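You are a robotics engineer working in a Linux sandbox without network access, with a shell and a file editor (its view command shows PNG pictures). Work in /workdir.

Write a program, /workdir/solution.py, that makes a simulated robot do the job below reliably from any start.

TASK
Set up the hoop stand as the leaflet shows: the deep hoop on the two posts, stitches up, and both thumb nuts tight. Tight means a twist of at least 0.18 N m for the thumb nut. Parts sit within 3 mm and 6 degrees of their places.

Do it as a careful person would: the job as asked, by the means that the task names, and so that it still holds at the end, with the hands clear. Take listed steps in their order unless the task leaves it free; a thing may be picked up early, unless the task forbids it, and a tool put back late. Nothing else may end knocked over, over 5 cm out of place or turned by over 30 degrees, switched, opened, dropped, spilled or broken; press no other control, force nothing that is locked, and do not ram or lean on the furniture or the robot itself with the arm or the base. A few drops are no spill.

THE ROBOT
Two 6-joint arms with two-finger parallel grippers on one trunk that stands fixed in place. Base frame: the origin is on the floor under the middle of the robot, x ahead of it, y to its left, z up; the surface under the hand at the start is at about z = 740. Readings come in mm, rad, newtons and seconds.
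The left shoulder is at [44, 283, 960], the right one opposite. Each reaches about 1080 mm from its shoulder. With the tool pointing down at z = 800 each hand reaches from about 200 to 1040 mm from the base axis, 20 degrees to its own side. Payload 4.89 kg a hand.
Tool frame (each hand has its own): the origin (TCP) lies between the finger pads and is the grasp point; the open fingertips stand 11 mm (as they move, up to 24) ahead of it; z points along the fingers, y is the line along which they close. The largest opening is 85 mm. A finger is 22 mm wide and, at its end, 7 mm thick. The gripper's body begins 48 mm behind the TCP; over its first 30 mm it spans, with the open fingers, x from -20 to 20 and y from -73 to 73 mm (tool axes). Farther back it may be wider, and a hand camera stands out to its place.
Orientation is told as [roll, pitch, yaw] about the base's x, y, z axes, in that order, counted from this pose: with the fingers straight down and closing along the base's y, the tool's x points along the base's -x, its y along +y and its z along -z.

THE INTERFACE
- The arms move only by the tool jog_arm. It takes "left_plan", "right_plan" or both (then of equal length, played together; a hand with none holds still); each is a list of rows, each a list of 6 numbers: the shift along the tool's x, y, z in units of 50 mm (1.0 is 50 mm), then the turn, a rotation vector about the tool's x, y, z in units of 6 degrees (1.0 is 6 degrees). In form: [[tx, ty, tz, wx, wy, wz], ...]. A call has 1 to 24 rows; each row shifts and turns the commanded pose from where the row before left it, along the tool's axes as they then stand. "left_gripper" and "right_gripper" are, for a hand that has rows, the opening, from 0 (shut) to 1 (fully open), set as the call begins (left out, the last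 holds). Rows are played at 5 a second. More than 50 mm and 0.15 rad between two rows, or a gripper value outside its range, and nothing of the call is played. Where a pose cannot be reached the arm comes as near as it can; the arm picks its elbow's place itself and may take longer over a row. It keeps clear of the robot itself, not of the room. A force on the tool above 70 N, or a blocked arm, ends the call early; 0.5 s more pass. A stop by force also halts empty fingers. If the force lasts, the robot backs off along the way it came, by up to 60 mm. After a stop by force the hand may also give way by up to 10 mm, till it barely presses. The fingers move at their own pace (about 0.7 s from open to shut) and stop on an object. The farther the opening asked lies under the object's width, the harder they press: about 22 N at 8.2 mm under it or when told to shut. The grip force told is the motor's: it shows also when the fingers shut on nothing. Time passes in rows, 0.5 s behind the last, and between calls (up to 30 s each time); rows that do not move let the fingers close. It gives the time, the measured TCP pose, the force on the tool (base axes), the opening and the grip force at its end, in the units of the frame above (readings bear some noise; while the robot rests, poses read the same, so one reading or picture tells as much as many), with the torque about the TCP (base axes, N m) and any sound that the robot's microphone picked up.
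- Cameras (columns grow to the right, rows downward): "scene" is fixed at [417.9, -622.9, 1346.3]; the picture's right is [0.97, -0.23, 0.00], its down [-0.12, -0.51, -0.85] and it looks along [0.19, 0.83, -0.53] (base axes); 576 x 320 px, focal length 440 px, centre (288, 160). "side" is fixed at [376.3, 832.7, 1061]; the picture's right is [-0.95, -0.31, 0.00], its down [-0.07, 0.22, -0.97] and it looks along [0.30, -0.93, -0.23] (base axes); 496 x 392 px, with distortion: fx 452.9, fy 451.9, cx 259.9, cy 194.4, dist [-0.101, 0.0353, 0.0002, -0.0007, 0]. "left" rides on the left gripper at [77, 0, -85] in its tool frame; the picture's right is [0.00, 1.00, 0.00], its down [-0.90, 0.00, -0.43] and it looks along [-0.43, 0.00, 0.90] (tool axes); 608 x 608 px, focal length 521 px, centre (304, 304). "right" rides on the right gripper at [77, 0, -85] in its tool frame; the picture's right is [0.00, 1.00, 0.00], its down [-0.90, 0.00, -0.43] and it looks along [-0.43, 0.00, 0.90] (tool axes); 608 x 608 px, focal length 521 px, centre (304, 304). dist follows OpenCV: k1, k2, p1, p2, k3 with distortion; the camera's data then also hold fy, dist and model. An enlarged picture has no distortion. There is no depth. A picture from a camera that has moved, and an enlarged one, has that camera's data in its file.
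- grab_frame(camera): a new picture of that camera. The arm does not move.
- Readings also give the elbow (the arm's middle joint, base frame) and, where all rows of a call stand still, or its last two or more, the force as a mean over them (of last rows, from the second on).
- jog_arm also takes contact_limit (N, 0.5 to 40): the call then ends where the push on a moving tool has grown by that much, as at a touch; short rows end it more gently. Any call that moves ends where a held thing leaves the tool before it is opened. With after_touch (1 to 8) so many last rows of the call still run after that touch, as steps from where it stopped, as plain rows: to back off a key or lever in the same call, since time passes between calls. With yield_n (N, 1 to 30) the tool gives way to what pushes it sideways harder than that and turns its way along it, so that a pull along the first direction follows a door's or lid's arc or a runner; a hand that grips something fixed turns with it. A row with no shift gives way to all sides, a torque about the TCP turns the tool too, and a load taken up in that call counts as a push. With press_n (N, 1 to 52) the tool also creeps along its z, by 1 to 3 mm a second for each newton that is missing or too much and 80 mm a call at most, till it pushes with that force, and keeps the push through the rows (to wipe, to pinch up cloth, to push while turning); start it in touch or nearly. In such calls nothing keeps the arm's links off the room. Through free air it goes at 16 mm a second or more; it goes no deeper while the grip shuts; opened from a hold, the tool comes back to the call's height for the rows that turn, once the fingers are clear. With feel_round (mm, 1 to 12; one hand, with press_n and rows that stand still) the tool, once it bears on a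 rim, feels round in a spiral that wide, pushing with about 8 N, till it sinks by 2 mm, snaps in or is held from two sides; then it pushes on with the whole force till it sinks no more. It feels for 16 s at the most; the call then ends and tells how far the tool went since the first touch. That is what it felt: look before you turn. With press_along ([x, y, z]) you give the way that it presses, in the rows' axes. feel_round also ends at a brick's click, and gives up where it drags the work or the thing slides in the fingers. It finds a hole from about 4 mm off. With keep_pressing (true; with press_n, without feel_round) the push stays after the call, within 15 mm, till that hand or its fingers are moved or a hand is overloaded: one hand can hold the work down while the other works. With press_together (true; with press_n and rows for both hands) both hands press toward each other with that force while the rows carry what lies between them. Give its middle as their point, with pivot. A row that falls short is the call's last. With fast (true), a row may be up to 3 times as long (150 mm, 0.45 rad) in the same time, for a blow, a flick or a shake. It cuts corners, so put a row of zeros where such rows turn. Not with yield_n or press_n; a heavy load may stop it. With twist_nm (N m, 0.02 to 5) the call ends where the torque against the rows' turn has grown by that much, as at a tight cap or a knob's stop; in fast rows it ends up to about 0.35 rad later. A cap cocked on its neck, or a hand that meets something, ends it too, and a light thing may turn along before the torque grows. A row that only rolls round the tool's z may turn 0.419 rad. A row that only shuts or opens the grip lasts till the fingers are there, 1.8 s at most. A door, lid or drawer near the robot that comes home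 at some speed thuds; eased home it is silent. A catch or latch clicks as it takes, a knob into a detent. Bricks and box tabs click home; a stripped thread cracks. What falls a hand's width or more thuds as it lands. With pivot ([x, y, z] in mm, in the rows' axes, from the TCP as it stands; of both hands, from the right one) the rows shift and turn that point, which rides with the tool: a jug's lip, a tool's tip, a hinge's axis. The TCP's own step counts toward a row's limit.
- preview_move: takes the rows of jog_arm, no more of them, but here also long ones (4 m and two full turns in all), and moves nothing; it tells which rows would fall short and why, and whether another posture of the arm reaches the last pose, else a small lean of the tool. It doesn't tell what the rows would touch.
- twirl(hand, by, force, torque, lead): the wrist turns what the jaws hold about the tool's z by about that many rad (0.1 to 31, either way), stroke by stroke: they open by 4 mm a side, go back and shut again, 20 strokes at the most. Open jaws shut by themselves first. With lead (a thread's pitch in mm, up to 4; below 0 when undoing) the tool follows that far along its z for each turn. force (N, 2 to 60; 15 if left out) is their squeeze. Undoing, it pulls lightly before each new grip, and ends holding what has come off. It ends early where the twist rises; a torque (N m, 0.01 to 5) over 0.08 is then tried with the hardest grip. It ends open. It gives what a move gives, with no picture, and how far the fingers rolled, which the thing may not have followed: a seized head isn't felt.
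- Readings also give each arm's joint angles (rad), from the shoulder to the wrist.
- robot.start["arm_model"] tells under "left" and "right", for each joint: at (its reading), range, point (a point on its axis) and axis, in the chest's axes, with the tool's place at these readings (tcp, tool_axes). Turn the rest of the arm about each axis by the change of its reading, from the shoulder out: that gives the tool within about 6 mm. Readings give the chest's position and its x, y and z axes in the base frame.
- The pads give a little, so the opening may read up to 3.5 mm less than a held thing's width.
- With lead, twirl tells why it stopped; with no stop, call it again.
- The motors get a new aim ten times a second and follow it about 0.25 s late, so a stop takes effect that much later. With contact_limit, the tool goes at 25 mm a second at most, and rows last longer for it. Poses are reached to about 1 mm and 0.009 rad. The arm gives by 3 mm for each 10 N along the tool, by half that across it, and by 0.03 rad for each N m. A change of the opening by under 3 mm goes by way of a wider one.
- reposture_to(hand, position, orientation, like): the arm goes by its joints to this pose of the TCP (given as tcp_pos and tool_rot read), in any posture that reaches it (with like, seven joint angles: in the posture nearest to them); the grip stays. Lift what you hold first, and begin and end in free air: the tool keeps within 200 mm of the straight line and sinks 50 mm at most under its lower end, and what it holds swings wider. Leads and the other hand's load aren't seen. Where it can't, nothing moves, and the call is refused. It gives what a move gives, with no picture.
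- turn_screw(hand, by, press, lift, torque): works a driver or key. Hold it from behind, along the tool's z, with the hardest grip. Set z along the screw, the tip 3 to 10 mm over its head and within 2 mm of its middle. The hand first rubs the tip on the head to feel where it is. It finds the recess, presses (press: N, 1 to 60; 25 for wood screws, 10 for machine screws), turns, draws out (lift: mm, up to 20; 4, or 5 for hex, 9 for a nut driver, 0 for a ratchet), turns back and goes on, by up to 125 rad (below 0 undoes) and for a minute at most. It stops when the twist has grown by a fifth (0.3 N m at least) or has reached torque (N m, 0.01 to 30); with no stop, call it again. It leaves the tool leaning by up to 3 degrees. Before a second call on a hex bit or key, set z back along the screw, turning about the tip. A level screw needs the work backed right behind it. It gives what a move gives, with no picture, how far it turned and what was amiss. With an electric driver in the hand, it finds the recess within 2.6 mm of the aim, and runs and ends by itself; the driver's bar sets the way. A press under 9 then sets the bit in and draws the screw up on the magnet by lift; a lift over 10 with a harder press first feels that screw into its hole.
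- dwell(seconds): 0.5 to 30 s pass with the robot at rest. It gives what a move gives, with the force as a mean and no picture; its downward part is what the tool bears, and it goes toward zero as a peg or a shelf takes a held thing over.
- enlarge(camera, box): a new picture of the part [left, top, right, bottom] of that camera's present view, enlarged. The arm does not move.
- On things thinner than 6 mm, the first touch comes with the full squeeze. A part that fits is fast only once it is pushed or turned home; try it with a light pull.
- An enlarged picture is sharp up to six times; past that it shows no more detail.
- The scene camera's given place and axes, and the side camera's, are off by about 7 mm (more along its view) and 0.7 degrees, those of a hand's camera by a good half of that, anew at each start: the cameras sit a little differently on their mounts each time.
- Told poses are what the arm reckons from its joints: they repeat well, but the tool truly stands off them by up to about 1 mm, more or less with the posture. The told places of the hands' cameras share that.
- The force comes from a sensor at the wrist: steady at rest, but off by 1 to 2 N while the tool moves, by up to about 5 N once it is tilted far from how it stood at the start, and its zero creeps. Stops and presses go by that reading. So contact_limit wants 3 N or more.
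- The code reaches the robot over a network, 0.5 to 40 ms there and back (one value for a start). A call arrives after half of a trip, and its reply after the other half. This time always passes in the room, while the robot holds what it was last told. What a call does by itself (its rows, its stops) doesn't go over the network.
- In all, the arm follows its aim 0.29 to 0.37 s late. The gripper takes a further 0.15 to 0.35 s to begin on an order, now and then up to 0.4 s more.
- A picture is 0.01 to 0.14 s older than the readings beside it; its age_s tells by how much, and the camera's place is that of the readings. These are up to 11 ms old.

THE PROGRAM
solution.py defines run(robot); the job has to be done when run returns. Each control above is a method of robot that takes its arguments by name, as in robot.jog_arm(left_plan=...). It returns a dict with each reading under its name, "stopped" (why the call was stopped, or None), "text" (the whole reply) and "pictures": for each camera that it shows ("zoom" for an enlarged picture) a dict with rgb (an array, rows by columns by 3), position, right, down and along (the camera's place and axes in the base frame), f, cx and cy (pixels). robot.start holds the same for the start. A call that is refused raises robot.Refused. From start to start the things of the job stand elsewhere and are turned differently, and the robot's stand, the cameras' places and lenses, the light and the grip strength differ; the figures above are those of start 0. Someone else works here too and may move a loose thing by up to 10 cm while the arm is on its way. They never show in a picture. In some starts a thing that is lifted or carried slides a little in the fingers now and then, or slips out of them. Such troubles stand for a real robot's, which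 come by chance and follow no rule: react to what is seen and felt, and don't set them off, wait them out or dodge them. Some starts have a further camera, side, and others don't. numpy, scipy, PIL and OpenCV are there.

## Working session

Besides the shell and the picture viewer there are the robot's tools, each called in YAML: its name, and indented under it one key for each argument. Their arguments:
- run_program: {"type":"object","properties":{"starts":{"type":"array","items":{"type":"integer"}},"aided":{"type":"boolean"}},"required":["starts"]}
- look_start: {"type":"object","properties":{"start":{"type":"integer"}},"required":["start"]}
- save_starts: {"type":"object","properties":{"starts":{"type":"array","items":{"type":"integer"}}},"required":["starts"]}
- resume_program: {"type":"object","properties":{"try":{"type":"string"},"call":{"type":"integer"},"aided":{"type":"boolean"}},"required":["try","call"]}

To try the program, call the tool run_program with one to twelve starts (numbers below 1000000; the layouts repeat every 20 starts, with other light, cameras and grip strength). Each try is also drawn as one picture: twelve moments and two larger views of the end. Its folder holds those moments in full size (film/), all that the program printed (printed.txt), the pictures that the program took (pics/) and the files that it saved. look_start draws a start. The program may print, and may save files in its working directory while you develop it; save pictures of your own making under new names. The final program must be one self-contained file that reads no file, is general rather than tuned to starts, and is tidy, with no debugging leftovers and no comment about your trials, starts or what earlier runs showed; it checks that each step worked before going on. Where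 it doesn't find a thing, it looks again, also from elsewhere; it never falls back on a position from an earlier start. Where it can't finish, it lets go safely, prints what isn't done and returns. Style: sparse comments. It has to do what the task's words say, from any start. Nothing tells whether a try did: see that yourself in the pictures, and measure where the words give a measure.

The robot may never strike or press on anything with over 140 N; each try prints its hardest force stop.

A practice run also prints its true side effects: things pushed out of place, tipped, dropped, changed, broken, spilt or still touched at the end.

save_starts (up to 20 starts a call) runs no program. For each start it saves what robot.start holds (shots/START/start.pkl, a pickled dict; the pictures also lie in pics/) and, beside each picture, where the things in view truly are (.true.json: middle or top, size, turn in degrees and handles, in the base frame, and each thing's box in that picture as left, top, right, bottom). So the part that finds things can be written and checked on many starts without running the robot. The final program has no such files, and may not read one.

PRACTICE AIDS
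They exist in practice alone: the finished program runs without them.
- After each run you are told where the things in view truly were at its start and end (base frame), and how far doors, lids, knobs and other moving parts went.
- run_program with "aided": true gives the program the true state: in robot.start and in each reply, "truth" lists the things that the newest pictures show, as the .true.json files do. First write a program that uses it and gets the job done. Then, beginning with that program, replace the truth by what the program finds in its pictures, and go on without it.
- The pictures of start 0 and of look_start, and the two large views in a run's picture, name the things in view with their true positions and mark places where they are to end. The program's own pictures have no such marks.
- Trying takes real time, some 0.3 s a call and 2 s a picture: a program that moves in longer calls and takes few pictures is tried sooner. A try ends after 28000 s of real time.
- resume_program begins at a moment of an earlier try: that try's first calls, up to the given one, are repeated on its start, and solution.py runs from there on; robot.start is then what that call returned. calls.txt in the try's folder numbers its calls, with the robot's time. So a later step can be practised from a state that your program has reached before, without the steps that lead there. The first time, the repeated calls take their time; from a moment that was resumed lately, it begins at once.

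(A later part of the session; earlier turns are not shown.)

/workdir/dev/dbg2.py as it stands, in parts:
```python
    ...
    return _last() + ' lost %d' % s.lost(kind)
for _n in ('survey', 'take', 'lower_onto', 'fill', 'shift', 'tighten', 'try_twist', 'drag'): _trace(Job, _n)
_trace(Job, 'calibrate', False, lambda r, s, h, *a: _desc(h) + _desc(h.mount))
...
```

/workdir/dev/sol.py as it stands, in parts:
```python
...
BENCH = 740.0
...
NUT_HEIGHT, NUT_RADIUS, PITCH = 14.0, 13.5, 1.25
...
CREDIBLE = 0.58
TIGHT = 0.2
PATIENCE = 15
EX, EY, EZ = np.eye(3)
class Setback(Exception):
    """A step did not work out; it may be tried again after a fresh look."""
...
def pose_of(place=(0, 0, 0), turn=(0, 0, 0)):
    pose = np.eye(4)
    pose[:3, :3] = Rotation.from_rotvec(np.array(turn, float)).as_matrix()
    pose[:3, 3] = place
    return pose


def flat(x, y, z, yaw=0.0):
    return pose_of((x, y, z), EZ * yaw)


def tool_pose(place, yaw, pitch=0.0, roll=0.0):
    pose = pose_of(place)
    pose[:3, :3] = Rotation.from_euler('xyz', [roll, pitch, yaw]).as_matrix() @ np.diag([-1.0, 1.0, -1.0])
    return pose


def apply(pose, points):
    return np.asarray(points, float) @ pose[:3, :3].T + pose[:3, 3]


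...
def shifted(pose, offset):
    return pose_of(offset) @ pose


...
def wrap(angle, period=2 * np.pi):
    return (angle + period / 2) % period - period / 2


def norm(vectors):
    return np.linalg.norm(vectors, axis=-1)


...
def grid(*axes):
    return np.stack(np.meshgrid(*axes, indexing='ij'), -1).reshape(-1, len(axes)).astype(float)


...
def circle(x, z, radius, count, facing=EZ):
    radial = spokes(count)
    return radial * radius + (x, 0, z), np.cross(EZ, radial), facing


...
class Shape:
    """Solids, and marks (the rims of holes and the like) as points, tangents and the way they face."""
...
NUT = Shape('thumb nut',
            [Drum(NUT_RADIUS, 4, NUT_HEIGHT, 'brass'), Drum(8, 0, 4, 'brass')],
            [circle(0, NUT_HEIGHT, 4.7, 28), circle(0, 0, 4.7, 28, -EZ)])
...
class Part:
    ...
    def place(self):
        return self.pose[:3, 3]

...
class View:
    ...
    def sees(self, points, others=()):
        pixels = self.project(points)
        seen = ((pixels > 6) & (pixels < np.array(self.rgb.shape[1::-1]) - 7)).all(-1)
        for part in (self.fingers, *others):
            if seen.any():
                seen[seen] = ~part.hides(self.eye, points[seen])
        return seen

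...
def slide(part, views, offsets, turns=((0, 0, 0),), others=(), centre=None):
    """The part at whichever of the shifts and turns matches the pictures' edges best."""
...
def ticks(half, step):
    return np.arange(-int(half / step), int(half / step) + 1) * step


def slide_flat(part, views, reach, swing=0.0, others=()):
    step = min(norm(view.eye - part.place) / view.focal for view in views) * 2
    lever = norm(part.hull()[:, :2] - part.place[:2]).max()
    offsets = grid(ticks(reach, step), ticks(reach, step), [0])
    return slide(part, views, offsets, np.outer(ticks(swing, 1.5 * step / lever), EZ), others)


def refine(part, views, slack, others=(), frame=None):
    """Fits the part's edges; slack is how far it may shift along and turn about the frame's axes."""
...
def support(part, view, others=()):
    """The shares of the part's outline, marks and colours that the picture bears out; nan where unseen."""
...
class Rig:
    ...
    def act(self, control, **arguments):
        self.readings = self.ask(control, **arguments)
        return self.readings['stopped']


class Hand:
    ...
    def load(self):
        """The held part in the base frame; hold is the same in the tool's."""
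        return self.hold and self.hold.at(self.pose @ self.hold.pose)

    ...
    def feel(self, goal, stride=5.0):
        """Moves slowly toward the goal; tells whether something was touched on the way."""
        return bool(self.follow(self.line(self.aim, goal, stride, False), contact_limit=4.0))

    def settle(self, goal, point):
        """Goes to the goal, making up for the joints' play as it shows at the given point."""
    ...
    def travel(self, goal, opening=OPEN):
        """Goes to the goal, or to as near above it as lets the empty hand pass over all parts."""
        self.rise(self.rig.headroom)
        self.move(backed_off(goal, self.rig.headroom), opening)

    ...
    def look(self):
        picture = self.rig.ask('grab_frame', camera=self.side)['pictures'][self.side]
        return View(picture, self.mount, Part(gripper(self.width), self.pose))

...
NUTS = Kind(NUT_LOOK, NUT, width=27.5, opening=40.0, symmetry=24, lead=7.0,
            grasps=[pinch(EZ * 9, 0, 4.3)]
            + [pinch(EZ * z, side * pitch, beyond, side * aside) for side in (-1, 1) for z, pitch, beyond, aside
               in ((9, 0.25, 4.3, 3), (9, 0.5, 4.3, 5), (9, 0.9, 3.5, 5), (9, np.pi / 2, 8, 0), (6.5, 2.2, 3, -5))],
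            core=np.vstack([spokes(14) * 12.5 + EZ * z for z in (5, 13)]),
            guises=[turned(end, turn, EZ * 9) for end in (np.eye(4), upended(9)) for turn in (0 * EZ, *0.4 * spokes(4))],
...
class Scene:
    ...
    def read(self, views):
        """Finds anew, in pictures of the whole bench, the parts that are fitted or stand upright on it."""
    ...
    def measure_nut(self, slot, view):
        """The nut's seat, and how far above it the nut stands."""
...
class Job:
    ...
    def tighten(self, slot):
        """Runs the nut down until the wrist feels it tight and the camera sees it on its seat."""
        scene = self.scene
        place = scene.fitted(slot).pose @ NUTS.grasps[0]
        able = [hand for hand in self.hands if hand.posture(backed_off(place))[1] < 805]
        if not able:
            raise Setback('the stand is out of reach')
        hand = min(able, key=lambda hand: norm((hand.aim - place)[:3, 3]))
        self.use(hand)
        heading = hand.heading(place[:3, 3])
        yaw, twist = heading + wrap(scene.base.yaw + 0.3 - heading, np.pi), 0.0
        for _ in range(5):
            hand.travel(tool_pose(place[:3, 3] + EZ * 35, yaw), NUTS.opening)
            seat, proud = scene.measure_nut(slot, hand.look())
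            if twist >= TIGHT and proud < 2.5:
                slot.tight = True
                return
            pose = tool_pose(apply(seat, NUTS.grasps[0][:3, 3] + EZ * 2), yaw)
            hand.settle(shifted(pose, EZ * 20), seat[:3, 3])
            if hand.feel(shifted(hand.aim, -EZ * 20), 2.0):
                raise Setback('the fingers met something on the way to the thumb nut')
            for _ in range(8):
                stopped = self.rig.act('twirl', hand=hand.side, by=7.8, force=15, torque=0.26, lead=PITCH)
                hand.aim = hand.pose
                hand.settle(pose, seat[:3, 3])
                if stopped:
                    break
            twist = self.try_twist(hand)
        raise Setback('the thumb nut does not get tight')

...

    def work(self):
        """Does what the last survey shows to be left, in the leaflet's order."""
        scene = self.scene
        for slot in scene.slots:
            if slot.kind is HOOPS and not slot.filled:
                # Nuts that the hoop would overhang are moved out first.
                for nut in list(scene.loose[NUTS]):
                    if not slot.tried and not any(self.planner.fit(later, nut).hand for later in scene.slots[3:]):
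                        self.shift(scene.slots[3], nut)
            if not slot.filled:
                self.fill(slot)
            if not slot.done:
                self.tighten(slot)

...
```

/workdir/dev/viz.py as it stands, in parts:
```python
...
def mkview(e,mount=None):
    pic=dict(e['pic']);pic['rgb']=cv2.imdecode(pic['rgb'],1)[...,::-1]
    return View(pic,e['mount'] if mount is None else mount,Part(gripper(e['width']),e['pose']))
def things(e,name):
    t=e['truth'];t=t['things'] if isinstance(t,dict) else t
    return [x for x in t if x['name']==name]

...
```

View /workdir/dev/v.png

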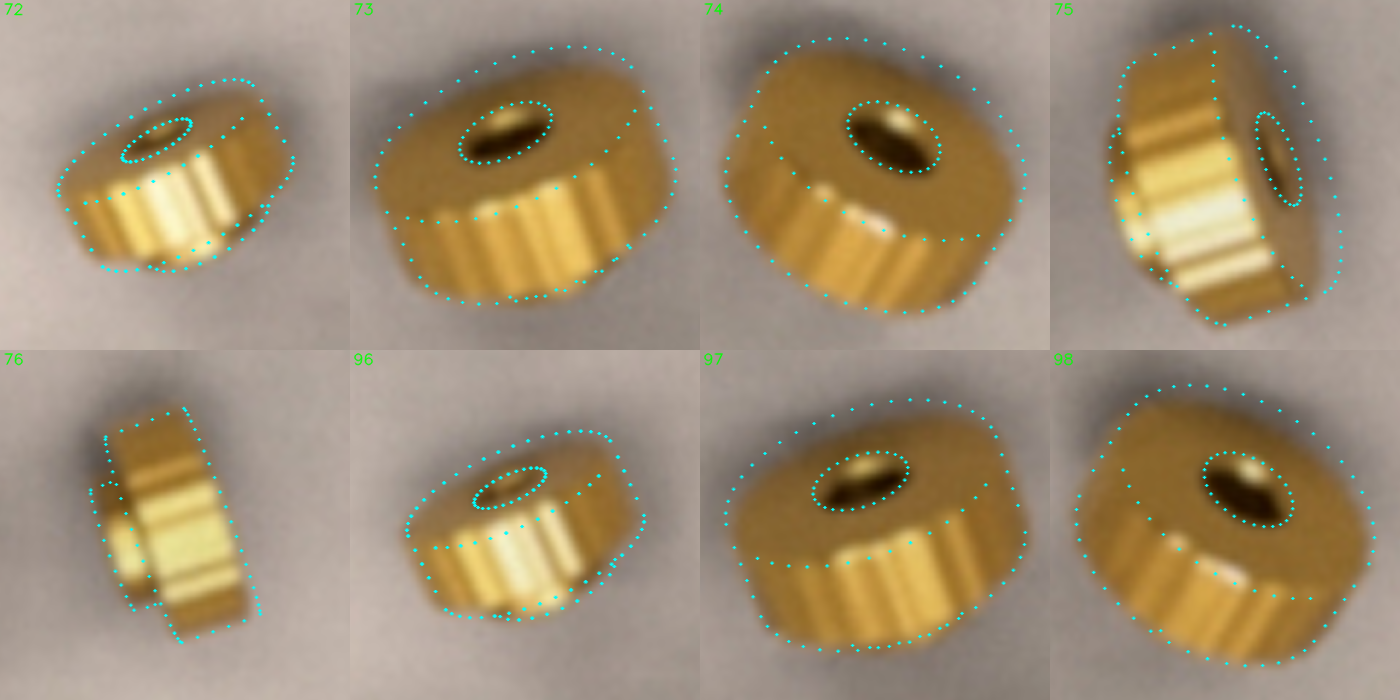

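```bash
cd /workdir/dev; cat ed.py; cat > /tmp/e.py <<'E'
import sys; sys.path.insert(0,'.')
from ed import *
s=open('src/7_run.py').read()
a=s.index("        yaw, twist = heading + wrap"); b=s.index("    def work(self):")
s=s[:a]+'''        yaw = heading + wrap(scene.base.yaw + 0.3 - heading, np.pi)

        def inspect():
            hand.travel(tool_pose(place[:3, 3] + EZ * 35, yaw), NUTS.opening)
            return scene.measure_nut(slot, hand.look())

        seat, proud = inspect()
        for twist in TWISTS:
            felt = self.run_down(hand, tool_pose(apply(seat, NUTS.grasps[0][:3, 3] + EZ * 2), yaw), proud, twist)
            seat, proud = inspect()
            slot.tight = felt and proud < 2.5
            if slot.tight:
                return
        raise Setback('the thumb nut does not get tight')

    def run_down(self, hand, pose, proud, twist):
        """Twirls a nut that stands so far above its seat; tells whether the wrist felt that twist twice."""
        nut, felt = apply(pose, EZ * 20), 0
        hand.settle(shifted(pose, EZ * 20), nut)
        if hand.feel(shifted(hand.aim, -EZ * 20), 2.0):
            raise Setback('the fingers met something on the way to the thumb nut')
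        for _ in range(max(int(proud / PITCH), 0) + 3):
            stopped = self.rig.act('twirl', hand=hand.side, by=7.8, force=15, torque=twist, lead=PITCH)
            hand.aim = hand.pose
            hand.settle(pose, nut)
            felt += 'rose to the torque' in (stopped or '')
            if felt == 2:
                return True
        return False

'''+s[b:]
open('src/7_run.py','w').write(s)
s=open('src/1_shapes.py').read().replace('TIGHT = 0.2\n','TWISTS = (0.28, 0.25, 0.22)\n');open('src/1_shapes.py','w').write(s)
s=open('dbg2.py').read().replace("'try_twist'","'run_down'");open('dbg2.py','w').write(s)
E
python3 /tmp/e.py; cat sol.py build.sh; cat > t10.py <<'E'
from viz import *
import sol
def nut(r,rb=None): return Shape('thumb nut',NUT.solids,[circle(0,NUT_HEIGHT,r,28),circle(0,0,rb or r,28,-EZ)])
L=load(13,17)
def rim(x,y,az): return pose_of((x,y,753.3))@flat(0,0,0,az)@pose_of((-9,0,0),EY*np.pi/2)
for ids in (range(72,77),range(96,101),range(52,57)):
    V=[mkview(L[i]) for i in ids]
    p0=rim(542,-38.5,np.pi) if ids[0]>60 else rim(560.5,-110,1.999+np.pi)
    for r in (3.8,4.1,4.4,4.7):
        p=slide(Part(nut(r),p0),V,grid(*[ticks(3,1)]*3),np.outer(ticks(.2,.05),EZ))
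        p=refine(p,V,(3,3,3,0,0,.3));print(r,p.middle,np.nanmean([support(p,v) for v in V],0))
# upright, during take
for st,run in ((13,17),(14,17),(3,14),(5,14),(12,16)):
    L=load(st,run);out={}
    for i,e in enumerate(L):
        for x in things(e,'thumb nut'):
            c=np.array(x['centre'])
            if x['tilt']<2 and c[2]<750 and norm(e['pic']['position']-c)<260 and np.any(e['mount']):
                v=mkview(e)
                if not v.sees(c[None])[0]: continue
                for r in (3.8,4.1,4.4,4.7):
                    p=refine(slide_flat(Part(nut(r),flat(*c[:2],BENCH)),[v],3),[v],(5,5,.05,0,0,0));out.setdefault(r,[]).append(support(p,v)[1])
    print(st,{r:np.round(np.nanmean(v),2) for r,v in out.items()},len(out[4.1]))
E
export OMP_NUM_THREADS=1; python3 t10.py 2>&1 | grep -v -i warn
```

```text
def sub(f,*pairs):
    p='/workdir/dev/src/'+f;s=open(p).read()
    for a,b in zip(pairs[::2],pairs[1::2]):
        assert s.count(a)==1,(s.count(a),a)
        s=s.replace(a,b)
    open(p,'w').write(s)
def between(f,a,b,new):
    p='/workdir/dev/src/'+f;s=open(p).read()
    assert s.count(a)==1,(s.count(a),a)
    i=s.index(a);j=s.index(b,i+1) if b else len(s)
    open(p,'w').write(s[:i]+new+s[j:])
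"""Assembles the hoop stand: posts into the base, hoop onto the studs, thumb nuts tight.

Lengths are in mm, angles in rad; poses are 4x4 matrices in the base frame.
"""
import collections
import contextlib
import functools
import itertools

import cv2
import numpy as np
from scipy import ndimage
from scipy.optimize import least_squares
from scipy.spatial.transform import Rotation

BENCH = 740.0
BASE_HEIGHT = 30.0
SPAN = 88.0
TENON, POST_BODY, STUD_TIP = 20.0, 85.0, 107.0
TAB, CLOTH = 14.0, 16.0
NUT_HEIGHT, NUT_RADIUS, PITCH = 14.0, 13.5, 1.25
OPEN = 85.0
CLEAR = 920.0
HOVER = 26.0
CREDIBLE = 0.58
TIGHT = 0.2
PATIENCE = 15
EX, EY, EZ = np.eye(3)


class Setback(Exception):
    """A step did not work out; it may be tried again after a fresh look."""


# ---------------------------------------------------------------- poses

def pose_of(place=(0, 0, 0), turn=(0, 0, 0)):
    pose = np.eye(4)
    pose[:3, :3] = Rotation.from_rotvec(np.array(turn, float)).as_matrix()
    pose[:3, 3] = place
    return pose


def flat(x, y, z, yaw=0.0):
    return pose_of((x, y, z), EZ * yaw)


def tool_pose(place, yaw, pitch=0.0, roll=0.0):
    pose = pose_of(place)
    pose[:3, :3] = Rotation.from_euler('xyz', [roll, pitch, yaw]).as_matrix() @ np.diag([-1.0, 1.0, -1.0])
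    return pose


def apply(pose, points):
    return np.asarray(points, float) @ pose[:3, :3].T + pose[:3, 3]


def inverse(pose):
    return np.linalg.inv(pose)


def shifted(pose, offset):
    return pose_of(offset) @ pose


def backed_off(pose, height=CLEAR):
    """The tool pose drawn back along its axis to that height, if it is lower."""
    return pose @ pose_of(EZ * max(height - pose[2, 3], 0) / pose[2, 2])


def lean(pose):
    return np.arccos(np.clip(-pose[2, 2], -1, 1))


def turned(pose, turn, centre):
    return pose_of(centre, turn) @ pose_of(-np.asarray(centre)) @ pose


def turn_between(a, b):
    return Rotation.from_matrix(b[:3, :3] @ a[:3, :3].T).as_rotvec()


def bearing(vector):
    return np.arctan2(vector[1], vector[0])


def wrap(angle, period=2 * np.pi):
    return (angle + period / 2) % period - period / 2


def norm(vectors):
    return np.linalg.norm(vectors, axis=-1)


def unit(vectors):
    return vectors / np.maximum(norm(vectors), 1e-9)[..., None]


def spokes(count):
    angles = np.arange(count) * 2 * np.pi / count
    return np.c_[np.cos(angles), np.sin(angles), np.zeros(count)]


def spread(half, spacing):
    """Evenly spaced samples within [-half, half], clear of the ends."""
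    count = max(2, int(round(2 * half / spacing)))
    return (np.arange(count) + 0.5) * 2 * half / count - half


def grid(*axes):
    return np.stack(np.meshgrid(*axes, indexing='ij'), -1).reshape(-1, len(axes)).astype(float)


# ---------------------------------------------------------------- shapes

class Box:
    def __init__(self, centre, half, colour=None, bevel=0.0, spacing=2.5):
        self.centre, self.half = np.array(centre, float), np.array(half, float)
        self.colour, self.bevel, self.spacing = colour, bevel, spacing

    def excess(self, local):
        return np.abs(local) - self.half

    def distance(self, points):
        excess = self.excess(points - self.centre)
        return norm(np.maximum(excess, 0)) + np.minimum(excess.max(-1), 0)

    def span(self, origin, rays, grow):
        half = self.half + grow
        ends = (np.array([-half, half])[:, None] - origin) / np.where(np.abs(rays) < 1e-9, 1e-9, rays)
        return ends.min(0).max(-1), ends.max(0).min(-1)

    def hides(self, eye, points, grow):
        enter, leave = self.span(eye - self.centre, points - eye, grow - 0.5 * self.bevel)
        return (enter < leave) & (enter < 1) & (enter > 0)

    def rims(self):
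        """Yields edge samples as (points, the normals of the two faces, how far those extend)."""
        axes, core = np.eye(3), self.half - self.bevel
        for i, j, k in ((0, 1, 2), (1, 2, 0), (2, 0, 1)):
            for a, b in itertools.product((-axes[j], axes[j]), (-axes[k], axes[k])):
                points = np.outer(spread(core[i] - 1, self.spacing), axes[i]) + (a + b) * core
                yield points + self.centre, a + 0 * points, b + 0 * points, 2 * core[k], 2 * core[j]

    def edges(self, eye, focal):
        """Yields (points, tangents) on the outline and on the creases that stand clear of it."""
        for points, a, b, extent_a, extent_b in self.rims():
            sight, scale = unit(eye - points), focal / norm(eye - points)
            seen_a, seen_b = (sight * a).sum(1), (sight * b).sum(1)
            tangents = np.cross(a, b)
            outward = unit(np.cross(tangents, sight))
            outward *= np.sign((outward * (a + b)).sum(1))[:, None]
            keep = seen_a * seen_b < 0
            if self.bevel < 1:
                keep |= np.minimum(seen_a * extent_a, seen_b * extent_b) * scale > 7
            outward[seen_a * seen_b >= 0] = unit(a + b)[seen_a * seen_b >= 0]
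            yield (points + self.bevel * outward)[keep], tangents[keep]

    def skin(self, spacing, inset=0.0):
        """Points on the faces, that far from their borders."""
        faces = []
        for axis in range(3):
            ticks = [np.linspace(inset - h, h - inset, int(2 * (h - inset) / spacing) + 2) for h in self.half]
            ticks[axis] = [-self.half[axis], self.half[axis]]
            faces.append(grid(*ticks))
        return np.vstack(faces) + self.centre


class Drum(Box):
    """A cylinder along z."""

    def __init__(self, radius, low, high, colour=None, spacing=2.0):
        super().__init__((0, 0, (low + high) / 2), (radius, radius, (high - low) / 2), colour, 0.0, spacing)

    def excess(self, local):
        return np.stack([norm(local[..., :2]), np.abs(local[..., 2])], -1) - self.half[1:]

    def span(self, origin, rays, grow):
        enter, leave = super().span(origin, rays, grow)
        a, b = (rays[:, :2] ** 2).sum(1) + 1e-9, rays[:, :2] @ origin[:2]
        root = np.sqrt(np.maximum(b * b - a * (origin[:2] @ origin[:2] - (self.half[0] + grow) ** 2), 0))
        return np.maximum(enter, (-b - root) / a), np.minimum(leave, (-b + root) / a)

    def rims(self):
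        radius, _, height = self.half
        radial = spokes(int(2 * np.pi * radius / self.spacing))
        for cap in (-EZ, EZ):
            yield self.centre + radial * radius + cap * height, cap + 0 * radial, radial, 2 * radius, 2 * height

    def edges(self, eye, focal):
        radius, _, height = self.half
        if self.colour != 'steel':
            yield from super().edges(eye, focal)
        if norm(eye[:2]) > radius + 0.2 * norm(eye - self.centre):
            for angle in bearing(eye) + np.array([-1, 1]) * np.arccos(radius / norm(eye[:2])):
                points = grid([radius * np.cos(angle)], [radius * np.sin(angle)], spread(height - 1, self.spacing))
                yield points + self.centre, EZ + 0 * points

    def skin(self, spacing, inset=0.0):
        radius, _, height = self.half
        rings = [(radius, z) for z in np.linspace(inset - height, height - inset, int(2 * height / spacing) + 2)]
        rings += itertools.product(np.arange(radius - inset, 0, -spacing), (-height, height))
        return np.vstack([spokes(int(2 * np.pi * r / spacing) + 4) * r + EZ * z for r, z in rings]) + self.centre


def circle(x, z, radius, count, facing=EZ):
    radial = spokes(count)
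    return radial * radius + (x, 0, z), np.cross(EZ, radial), facing


def square(x, z, half, spacing):
    along = spread(half - 1, spacing)
    tangents = np.repeat(spokes(4), len(along), 0)
    return tangents * np.tile(along, 4)[:, None] + np.cross(tangents, EZ) * half + (x, 0, z), tangents, EZ


class Shape:
    """Solids, and marks (the rims of holes and the like) as points, tangents and the way they face."""

    def __init__(self, name, solids, marks=()):
        self.name, self.solids, self.marks = name, solids, marks

    def skins(self):
        return [solid.skin(2.5 * solid.spacing, min(3.0, solid.half.min())) for solid in self.solids]

    def hull(self):
        return np.vstack([solid.skin(max(4.0, 0.7 * solid.spacing)) for solid in self.solids])

    def distance(self, points):
        return np.min([solid.distance(points) for solid in self.solids], 0)

    def hides(self, eye, points, grow=-0.4):
        return np.any([solid.hides(eye, points, grow) for solid in self.solids], 0)

    def edges(self, eye, focal):
        """Visible edge samples: points, tangents, and which of them lie on marks."""
        lines = [line for solid in self.solids if solid.colour for line in solid.edges(eye, focal)]
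        first_mark = sum(len(points) for points, _ in lines)
        lines += [(points, tangents) for points, tangents, facing in self.marks if unit(eye - points[0]) @ facing > 0.25]
        points, tangents = (np.vstack(column) for column in zip(*lines))
        seen = ~self.hides(eye, points)
        return points[seen], tangents[seen], (np.arange(len(points)) >= first_mark)[seen]


BASE = Shape('base',
             [Box((0, 0, -12), (115, 45, 12), 'walnut', 0.0, 7.0), Box((0, 0, -27), (112, 42, 3))],
             [square(side * SPAN, 0, 9.5, 1.5) for side in (-1, 1)])
POST, LOOSE_POST = (Shape('post',
                          [Box((0, 0, POST_BODY / 2), (12, 12, POST_BODY / 2), 'beech', 1.5),
                           Box((0, 0, 1 - TENON / 2), (9, 9, TENON / 2 + 1), tenon_colour, 1.0, 1.5),
                           Drum(3.9, POST_BODY, STUD_TIP - 1, 'steel')],
                          [circle(0, STUD_TIP, 3.0, 16)]) for tenon_colour in (None, 'beech'))
HOOP = Shape('hoop',
             [Drum(66, 0, CLOTH, 'cloth', 6.0), Box((0, 0, 8), (15, 77, 5))]
             + [Box((side * 82, 0, TAB / 2), (19, 12, TAB / 2), 'beech', 0.0, 2.0) for side in (-1, 1)],
             [circle(0, CLOTH, 62, 64), circle(0, 0, 58, 64, -EZ)]
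             + [circle(x, z, 4.7, 28, facing) for x in (-SPAN, SPAN) for z, facing in ((TAB, EZ), (0, -EZ))])
NUT = Shape('thumb nut',
            [Drum(NUT_RADIUS, 4, NUT_HEIGHT, 'brass'), Drum(8, 0, 4, 'brass')],
            [circle(0, NUT_HEIGHT, 4.7, 28), circle(0, 0, 4.7, 28, -EZ)])
RACK = Shape('rack', [Box((0, 0, 8), (52, 19, 8))])
LEAFLET = Shape('leaflet', [Box((1, 0, 170), (1, 600, 170), spacing=20.0)])


def fingertip(opening):
    """How far the fingertips stand ahead of the TCP."""
    return np.sqrt(57.0 ** 2 - (opening / 2 - 6.5) ** 2) - 33.3


@functools.lru_cache(32)
def gripper(opening, trail=0.0):
    """The gripper, drawn out backward by trail to cover its way in."""
    tip, gap = fingertip(opening), opening / 2
    solids = []
    for side in (-1, 1):
        solids += [Box((0, side * (gap + 4), tip - 19), (11, 4, 19)),
                   Box((0, side * (gap + 11), tip - 26), (8, 4, 20)),
                   Box((0, side * (gap + 15), tip - 50), (17, 16, 12)),
                   Box((0, side * 36, -78), (20, 36, 34))]
    solids += [Drum(42, -200, -72), Box((-45, 0, -107), (9, 21, 22)), Box((70, 0, -100), (30, 22, 25))]
    for solid in solids:
        solid.centre[2] -= trail / 2
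        solid.half[2] += trail / 2
    return Shape('gripper', solids)


class Part:
    def __init__(self, shape, pose):
        self.shape, self.pose = shape, pose

    @property
    def place(self):
        return self.pose[:3, 3]

    @property
    def middle(self):
        return apply(self.pose, self.shape.solids[0].centre)

    @property
    def yaw(self):
        return bearing(self.pose[:3, 0])

    @property
    def tilt(self):
        return np.arccos(np.clip(self.pose[2, 2], -1, 1))

    def at(self, pose):
        return Part(self.shape, pose)

    def point(self, x=0.0, y=0.0, z=0.0):
        return apply(self.pose, (x, y, z))

    def hull(self):
        return apply(self.pose, self.shape.hull)

    def distance(self, points):
        return self.shape.distance(apply(inverse(self.pose), points))

    def overlaps(self, other):
        return min(other.distance(self.hull()).min(), other.distance(self.middle)) < -4

    def hides(self, eye, points, grow=0.7):
        into = inverse(self.pose)
        return self.shape.hides(apply(into, eye), apply(into, points), grow)


# ---------------------------------------------------------------- pictures

def ramp(values, zero, one):
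    return np.clip((values - zero) / (one - zero), 0, 1)


def sample(image, pixels, outside=0.0):
    """Bilinear samples of an image at an array of (column, row) pairs."""
    count = pixels[..., 0].size
    table = np.resize(np.clip(pixels, -1e4, 1e4).astype(np.float32), (count // 1024 + 1, 1024, 2))
    values = cv2.remap(image, table, None, cv2.INTER_LINEAR, borderValue=(outside,) * 4)
    return values.reshape(-1, *image.shape[2:])[:count].reshape(pixels.shape[:-1] + image.shape[2:])


class View:
    """A picture from a hand's camera; mount is the correction to that camera's told pose."""

    def __init__(self, picture, mount, fingers):
        self.fingers = fingers
        self.told = pose_of(picture['position'])
        axes = np.stack([picture['right'], picture['down'], picture['along']], 1)
        self.told[:3, :3] = Rotation.from_matrix(axes).as_matrix()
        self.focal, self.centre = picture['f'], np.array([picture['cx'], picture['cy']]) - 0.5
        self.rgb = np.ascontiguousarray(picture['rgb'], np.uint8)
        self.remount(mount)
        self.analyse()

    def analyse(self):
        """Balances the colours on the grey bench, then maps materials and edge directions."""
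        rgb = cv2.GaussianBlur(self.rgb.astype(np.float32), (0, 0), 0.8)
        coarse = rgb[::4, ::4].reshape(-1, 3)
        grey = coarse[(np.ptp(coarse, axis=1) < 0.24 * coarse.max(1)) & (coarse.max(1) > 85)
                      & (coarse[:, 1] < 1.04 * coarse[:, [0, 2]].max(1))]
        white = np.median(grey, 0) if len(grey) > 400 else np.array([165, 155, 145], np.float32)
        rgb /= white
        hue, saturation, value = cv2.split(cv2.cvtColor(rgb, cv2.COLOR_RGB2HSV))
        hue = wrap(hue, 360.0)

        def band(low, high):
            return ramp(hue, low - 3, low) * ramp(hue, high + 3, high)

        beech = band(26, 46) * ramp(saturation, 0.16, 0.27) * ramp(value, 0.2, 0.3)
        pale = ramp(saturation, 0.3, 0.18)
        green = band(75, 170) * ramp(saturation, 0.08, 0.14)
        glare = np.maximum(ramp(self.rgb[..., :2].min(2).astype(np.float32), 228, 248), ramp(value, 1.17, 1.3))
        brass = band(37, 74) * ramp(saturation, 0.1, 0.24)
        to_warm = cv2.distanceTransform((np.maximum(beech, brass) < 0.5).astype(np.uint8), cv2.DIST_L2, 3)
< truncated lines 387-1238 >
        obstacles = np.vstack([self.scene.obstacles(), self.scene.clutter])

        def free(pose):
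            local = apply(inverse(pose), obstacles[norm(obstacles - pose[:3, 3]) < 210])
            return min(body.distance(local).min(initial=99) for body in (hand.hold, gripper(28))) > 12

        sidesteps = [0 * EZ, *60 * spokes(6)]
        choices = itertools.product((40, 65, 90, 120, 150, 190, 240), (0, 30, 60, 110), sidesteps)
        for back, above, aside in sorted(choices, key=lambda choice: choice[0] + choice[1] + norm(choice[2]) / 2):
            first, last = hand.aim @ pose_of(-EZ * back), shifted(end, EZ * above)
            poses = [first, shifted(first, aside), last]
            if all(free(pose) for a, b in zip(poses, poses[1:]) for pose in hand.line(a, b, 14.0, False)):
                return [*poses, end]
        return [backed_off(hand.aim, self.scene.top() + 110), shifted(end, EZ * 110), end]


# ---------------------------------------------------------------- the job

class Job:
    def __init__(self, robot):
        self.rig, self.scene = Rig(robot), Scene()
        self.hands = [Hand(self.rig, side) for side in ('left', 'right')]
        self.planner = Planner(self.scene, self.hands)
        self.random = np.random.default_rng(0)
        self.setbacks = 0

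    def use(self, hand):
        for other in self.hands:
            if other is not hand:
                other.park()
        self.hands.sort(key=lambda other: other is not hand)

    def overlook(self):
        """Pictures of the whole bench from both hands; after setbacks, from ever other places."""
        views, roam = [], min(max(self.setbacks - 1, 0) / 2, 1)
        for hand in list(self.hands):
            self.use(hand)
            for stance in ((0, 110, 0, 0.35), (20, 0, -1.5, 0.15), (60, -40, 0, 0.5), (0, 60, 0, -0.1)):
                x, y, yaw, pitch = stance + roam * self.random.uniform(-1, 1, 4) * (80, 100, 0.6, 0.2)
                views.append(hand.peer(self.scene.middle + (x, hand.sign * y, 0), 485, hand.sign * yaw, pitch))
        return views

    def get_bearings(self):
        """Finds the middle of the work, and calibrates each hand's camera on the hoop or the base."""
        views = self.overlook()
        found = {look: sightings(look, views)[:1] for look in (HOOP_LOOK, BASE_LOOK, POST_LOOK)}
        targets = [(look, part) for look in (HOOP_LOOK, BASE_LOOK) for part in found[look]]
        if not targets:
            raise Setback('neither the hoop nor the base was found')
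        points = np.vstack([part.hull() for parts in found.values() for part in parts])
        self.scene.middle[:2] = (points.min(0) + points.max(0))[:2] / 2
        for hand in [hand for hand in self.hands if not hand.mount.any()]:
            targets.sort(key=lambda target: norm(target[1].place - hand.shoulder))
            self.calibrate(hand, *targets[self.setbacks // 2 % len(targets)])

    def calibrate(self, hand, look, target):
        self.use(hand)
        fits = [(view, fit) for view in hand.circle_round(target.middle, 260) for fit in sightings(look, [view])[:1]]
        if len(fits) < 4:
            raise Setback(f'the {look.shape.name} is not where it was')
        hand.mount = calibrate(*zip(*fits), look.rests[0][2, 3])

    def survey(self):
        scene = self.scene
        if not all(hand.mount.any() for hand in self.hands):
            self.get_bearings()
        scene.read(self.overlook())
        if not scene.leaflet:
            scene.note_surroundings()
        for cloud in scene.strays()[:4] if any(map(scene.lost, scene.loose)) else ():
            hand = min(self.hands, key=lambda hand: norm(hand.shoulder - cloud.mean(0)))
            self.use(hand)
            views = hand.circle_round(cloud.mean(0), 270 + np.ptp(cloud, axis=0).max() / 2)
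            for kind in filter(scene.lost, scene.loose):
                scene.identify(kind, cloud, views, self.random)
            if not any(map(scene.lost, scene.loose)):
                break
        scene.map_room()
        self.rig.headroom = max(CLEAR, scene.top() + 37)

    def take(self, kind, part, plan):
        hand, others, seen = plan.hand, self.scene.parts(part), part
        self.use(hand)
        hand.travel(part.pose @ plan.grasp @ pose_of(-EZ * 85), kind.opening)
        for short in (40, 0):
            view = hand.look()
            seen = on_bench(seen, [view], 5, others, 0.05)
            if credence(seen, [view], others) < CREDIBLE - 0.1:
                self.planner.misses.append(part.pose @ plan.grasp)
                raise Setback(f'the {kind.name} is not where it was')
            pose = seen.pose @ plan.grasp
            hand.move(backed_off(pose, hand.aim[2, 3]), stride=20.0)
            if hand.feel(pose @ pose_of(-EZ * short)) and norm((hand.aim - pose)[:3, 3]) > 2.5:
                self.planner.misses.append(pose)
                raise Setback(f'the fingers met something on the way to the {kind.name}')
        hand.grip(0)
        if not -4 < hand.width - kind.width < 2:
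            hand.grip(kind.opening)
            self.planner.misses.append(pose)
            raise Setback(f'the fingers missed the {kind.name}')
        self.scene.loose[kind].remove(part)
        hand.hold, hand.source = Part(kind.whole, inverse(plan.grasp)), seen.pose

    def easiest_turn(self, hand, kind, goal):
        cost, turn = self.planner.best_turn(hand, kind, goal, inverse(hand.hold.pose), self.scene.obstacles())
        if cost == np.inf:
            raise Setback(f'the {hand.side} hand cannot get the {kind.name} to its place')
        return turn

    def bring(self, hand, goal):
        for pose in self.planner.route(hand, goal @ inverse(hand.hold.pose)):
            if not np.allclose(pose, hand.aim):
                hand.move(pose, stride=24.0)

    def set_down(self, hand, goal):
        """Lowers the load gently to the goal and lets go."""
        hand.feel(shifted(goal, -EZ) @ inverse(hand.hold.pose), 2.0)
        hand.release()

    def drag(self, kind, part):
        hand, pose, offset = self.planner.drag(kind, part)
        self.use(hand)
        hand.travel(pose, 0)
        if hand.feel(pose @ pose_of(-EZ * 8)) or hand.feel(shifted(pose, -EZ * 16), 1.0):
            hand.follow(hand.line(hand.aim, shifted(hand.aim, offset), 4.0), press_n=5.0)
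        hand.rise(self.rig.headroom)

    def shift(self, slot, part):
        kind = slot.kind
        plan, goal = self.planner.detour(slot, part)
        if not plan.hand:
            self.drag(kind, part)
            raise Setback(f'the {kind.name} had to be slid clear')
        self.take(kind, part, plan)
        goal = goal @ self.easiest_turn(plan.hand, kind, goal)
        self.bring(plan.hand, shifted(goal, EZ * HOVER))
        plan.hand.watch_load(plan.hand.look(), self.scene.parts())
        self.set_down(plan.hand, goal)
        self.scene.loose[kind].append(Part(kind.whole, goal))
        self.scene.map_room()

    def fetch(self, slot):
        """Takes a part for the slot, first laying it down elsewhere if need be; returns the hand."""
        kind, parts = slot.kind, self.scene.loose[slot.kind]
        if not parts:
            raise Setback(f'a {kind.name} was not found')
        for _ in range(3):
            plan, part = min(((self.planner.fit(slot, part), part) for part in parts),
                             key=lambda option: (option[0].cost, self.scene.base.distance(option[1].hull()).min()))
            if plan.hand:
                self.take(kind, part, plan)
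                return plan.hand
            self.shift(slot, part)
        raise Setback(f'no hand can take the {kind.name} to its place')

    def lower_onto(self, hand, slot):
        """Brings the load over its slot, lines it up by sight and lowers it until it rests."""
        kind, scene = slot.kind, self.scene
        turn = self.easiest_turn(hand, kind, scene.fitted(slot).pose)
        self.bring(hand, shifted(scene.fitted(slot).pose @ turn, EZ * (kind.lead + HOVER)))
        slot.tried, slot.tight = True, False
        rest, heights = kind.lead if kind is NUTS else 0.0, kind.whole.hull[:, 2]
        for x, y in ((0, 0), (1, 0), (-1, 0), (0, 1), (0, -1)):
            for gap in (HOVER, 4):
                view = hand.look()
                hand.watch_load(view, scene.parts())
                goal = scene.seat(slot, view, [hand.load]) @ turn
                pose = goal @ inverse(hand.hold.pose) @ flat(0.9 * x, 0.9 * y, 0, -0.005 * y)
                lift = EZ * (kind.lead + gap)
                hand.settle(shifted(pose, lift), apply(goal, EZ * heights.min()) + lift)
            hand.feel(shifted(hand.aim, EZ * (rest - 1.5) - lift), 0.6 if kind is NUTS else 1.5)
            hand.watch_load(hand.look(), scene.parts())
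            if apply(inverse(goal), hand.load.hull())[:, 2].max() < heights.max() + rest + kind.lead / 2:
                return goal
            hand.move(shifted(hand.aim, EZ * (kind.lead + 10)), stride=6.0)
        raise Setback(f'the {kind.name} would not go on')

    def start_thread(self, hand, goal):
        """Turns the nut onto the thread before the fingers first let go of it."""
        angles = np.linspace(0, min(2.7 + hand.roll(hand.aim), 2.4), 19)[1:]
        if hand.follow([shifted(turned(hand.aim, -EZ * angle, goal[:3, 3]), -EZ * 0.5 * angle) for angle in angles]):
            print('The thumb nut did not turn on freely.')

    def fill(self, slot):
        hand = self.fetch(slot)
        goal = self.lower_onto(hand, slot)
        if slot.kind is NUTS:
            self.start_thread(hand, goal)
        hand.release()
        hand.rise(CLEAR + 15)
        slot.filled = self.scene.holds(slot, [hand.look()])
        if not slot.filled:
            raise Setback(f'the {slot.kind.name} did not stay in its place')

    def tighten(self, slot):
        """Runs the nut down until the wrist feels it tight and the camera sees it on its seat."""
        scene = self.scene
        place = scene.fitted(slot).pose @ NUTS.grasps[0]
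        able = [hand for hand in self.hands if hand.posture(backed_off(place))[1] < 805]
        if not able:
            raise Setback('the stand is out of reach')
        hand = min(able, key=lambda hand: norm((hand.aim - place)[:3, 3]))
        self.use(hand)
        heading = hand.heading(place[:3, 3])
        yaw, twist = heading + wrap(scene.base.yaw + 0.3 - heading, np.pi), 0.0
        for _ in range(5):
            hand.travel(tool_pose(place[:3, 3] + EZ * 35, yaw), NUTS.opening)
            seat, proud = scene.measure_nut(slot, hand.look())
            if twist >= TIGHT and proud < 2.5:
                slot.tight = True
                return
            pose = tool_pose(apply(seat, NUTS.grasps[0][:3, 3] + EZ * 2), yaw)
            hand.settle(shifted(pose, EZ * 20), seat[:3, 3])
            if hand.feel(shifted(hand.aim, -EZ * 20), 2.0):
                raise Setback('the fingers met something on the way to the thumb nut')
            for _ in range(8):
                stopped = self.rig.act('twirl', hand=hand.side, by=7.8, force=15, torque=0.26, lead=PITCH)
                hand.aim = hand.pose
                hand.settle(pose, seat[:3, 3])
                if stopped:
                    break
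            twist = self.try_twist(hand)
        raise Setback('the thumb nut does not get tight')

    def try_twist(self, hand):
        """Turns the nut on in small steps until the wrist feels it tight; returns the twist reached."""
        hand.grip(0)
        zero, twist = hand.reading('torque')[2], 0.0
        for _ in range(14):
            hand.follow([hand.aim @ pose_of(turn=EZ * 0.006)] * 3)
            twist = max(twist, hand.reading('torque')[2] - zero)
            if twist > 0.24:
                break
        hand.grip(NUTS.opening)
        return twist

    def work(self):
        """Does what the last survey shows to be left, in the leaflet's order."""
        scene = self.scene
        for slot in scene.slots:
            if slot.kind is HOOPS and not slot.filled:
                # Nuts that the hoop would overhang are moved out first.
                for nut in list(scene.loose[NUTS]):
                    if not slot.tried and not any(self.planner.fit(later, nut).hand for later in scene.slots[3:]):
                        self.shift(scene.slots[3], nut)
            if not slot.filled:
                self.fill(slot)
            if not slot.done:
                self.tighten(slot)

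    def empty_hands(self):
        for hand in self.hands:
            if hand.hold and hand.width > 12:
                with contextlib.suppress(Setback):
                    self.bring(hand, shifted(hand.source, EZ * 40))
                    self.set_down(hand, hand.source)
            if hand.hold or hand.reading('gripper_force') > 3:
                hand.release()

    def run(self):
        slots, most = self.scene.slots, 0
        while self.setbacks < PATIENCE:
            try:
                self.empty_hands()
                self.survey()
                if all(slot.done for slot in slots):
                    break
                self.work()
            except Setback as setback:
                print(f'Setback: {setback}.')
            progress = sum(slot.done for slot in slots)
            self.setbacks, most = 1 if progress > most else self.setbacks + 1, max(most, progress)
        with contextlib.suppress(Setback):
            self.empty_hands()
            for hand in self.hands:
                hand.park()
        for slot in slots:
            if not slot.done:
                print(f'Not done: a {slot.kind.name} is not {"tight" if slot.filled else "in its place"}.')
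        if all(slot.done for slot in slots):
            print('The hoop stand is set up.')


def run(robot):
    Job(robot).run()
cd /workdir; cat dev/src/[0-9]_*.py > dev/sol.py
if [ -n "$1" ]; then cat dev/sol.py "$@" > solution.py; else cp dev/sol.py solution.py; fi
3.8 [542.00 -38.81 753.76] [0.80 0.66 0.93]
4.1 [541.99 -38.80 753.70] [0.80 0.62 0.94]
4.4 [541.99 -38.78 753.60] [0.80 0.57 0.94]
4.7 [541.97 -38.76 753.49] [0.80 0.52 0.94]
3.8 [541.95 -38.96 753.84] [0.69 0.75 0.92]
4.1 [541.96 -38.96 753.75] [0.70 0.66 0.92]
4.4 [541.95 -38.93 753.63] [0.70 0.54 0.92]
4.7 [541.93 -38.91 753.52] [0.72 0.48 0.92]
3.8 [ 560.31 -109.97  754.14] [0.57 0.46 0.68]
4.1 [ 560.31 -109.97  754.13] [0.58 0.45 0.68]
4.4 [ 560.31 -110.00  754.07] [0.57 0.39 0.68]
4.7 [ 560.34 -110.05  754.03] [0.60 0.39 0.68]
13 {3.8: np.float64(0.18), 4.1: np.float64(0.3), 4.4: np.float64(0.76), 4.7: np.float64(0.88)} 13
14 {3.8: np.float64(0.38), 4.1: np.float64(0.44), 4.4: np.float64(0.68), 4.7: np.float64(0.85)} 4
3 {3.8: np.float64(0.38), 4.1: np.float64(0.41), 4.4: np.float64(0.77), 4.7: np.float64(0.77)} 3
5 {3.8: np.float64(0.29), 4.1: np.float64(0.35), 4.4: np.float64(0.65), 4.7: np.float64(0.8)} 3
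12 {3.8: np.float64(0.27), 4.1: np.float64(0.4), 4.4: np.float64(0.75), 4.7: np.float64(0.78)} 9
```

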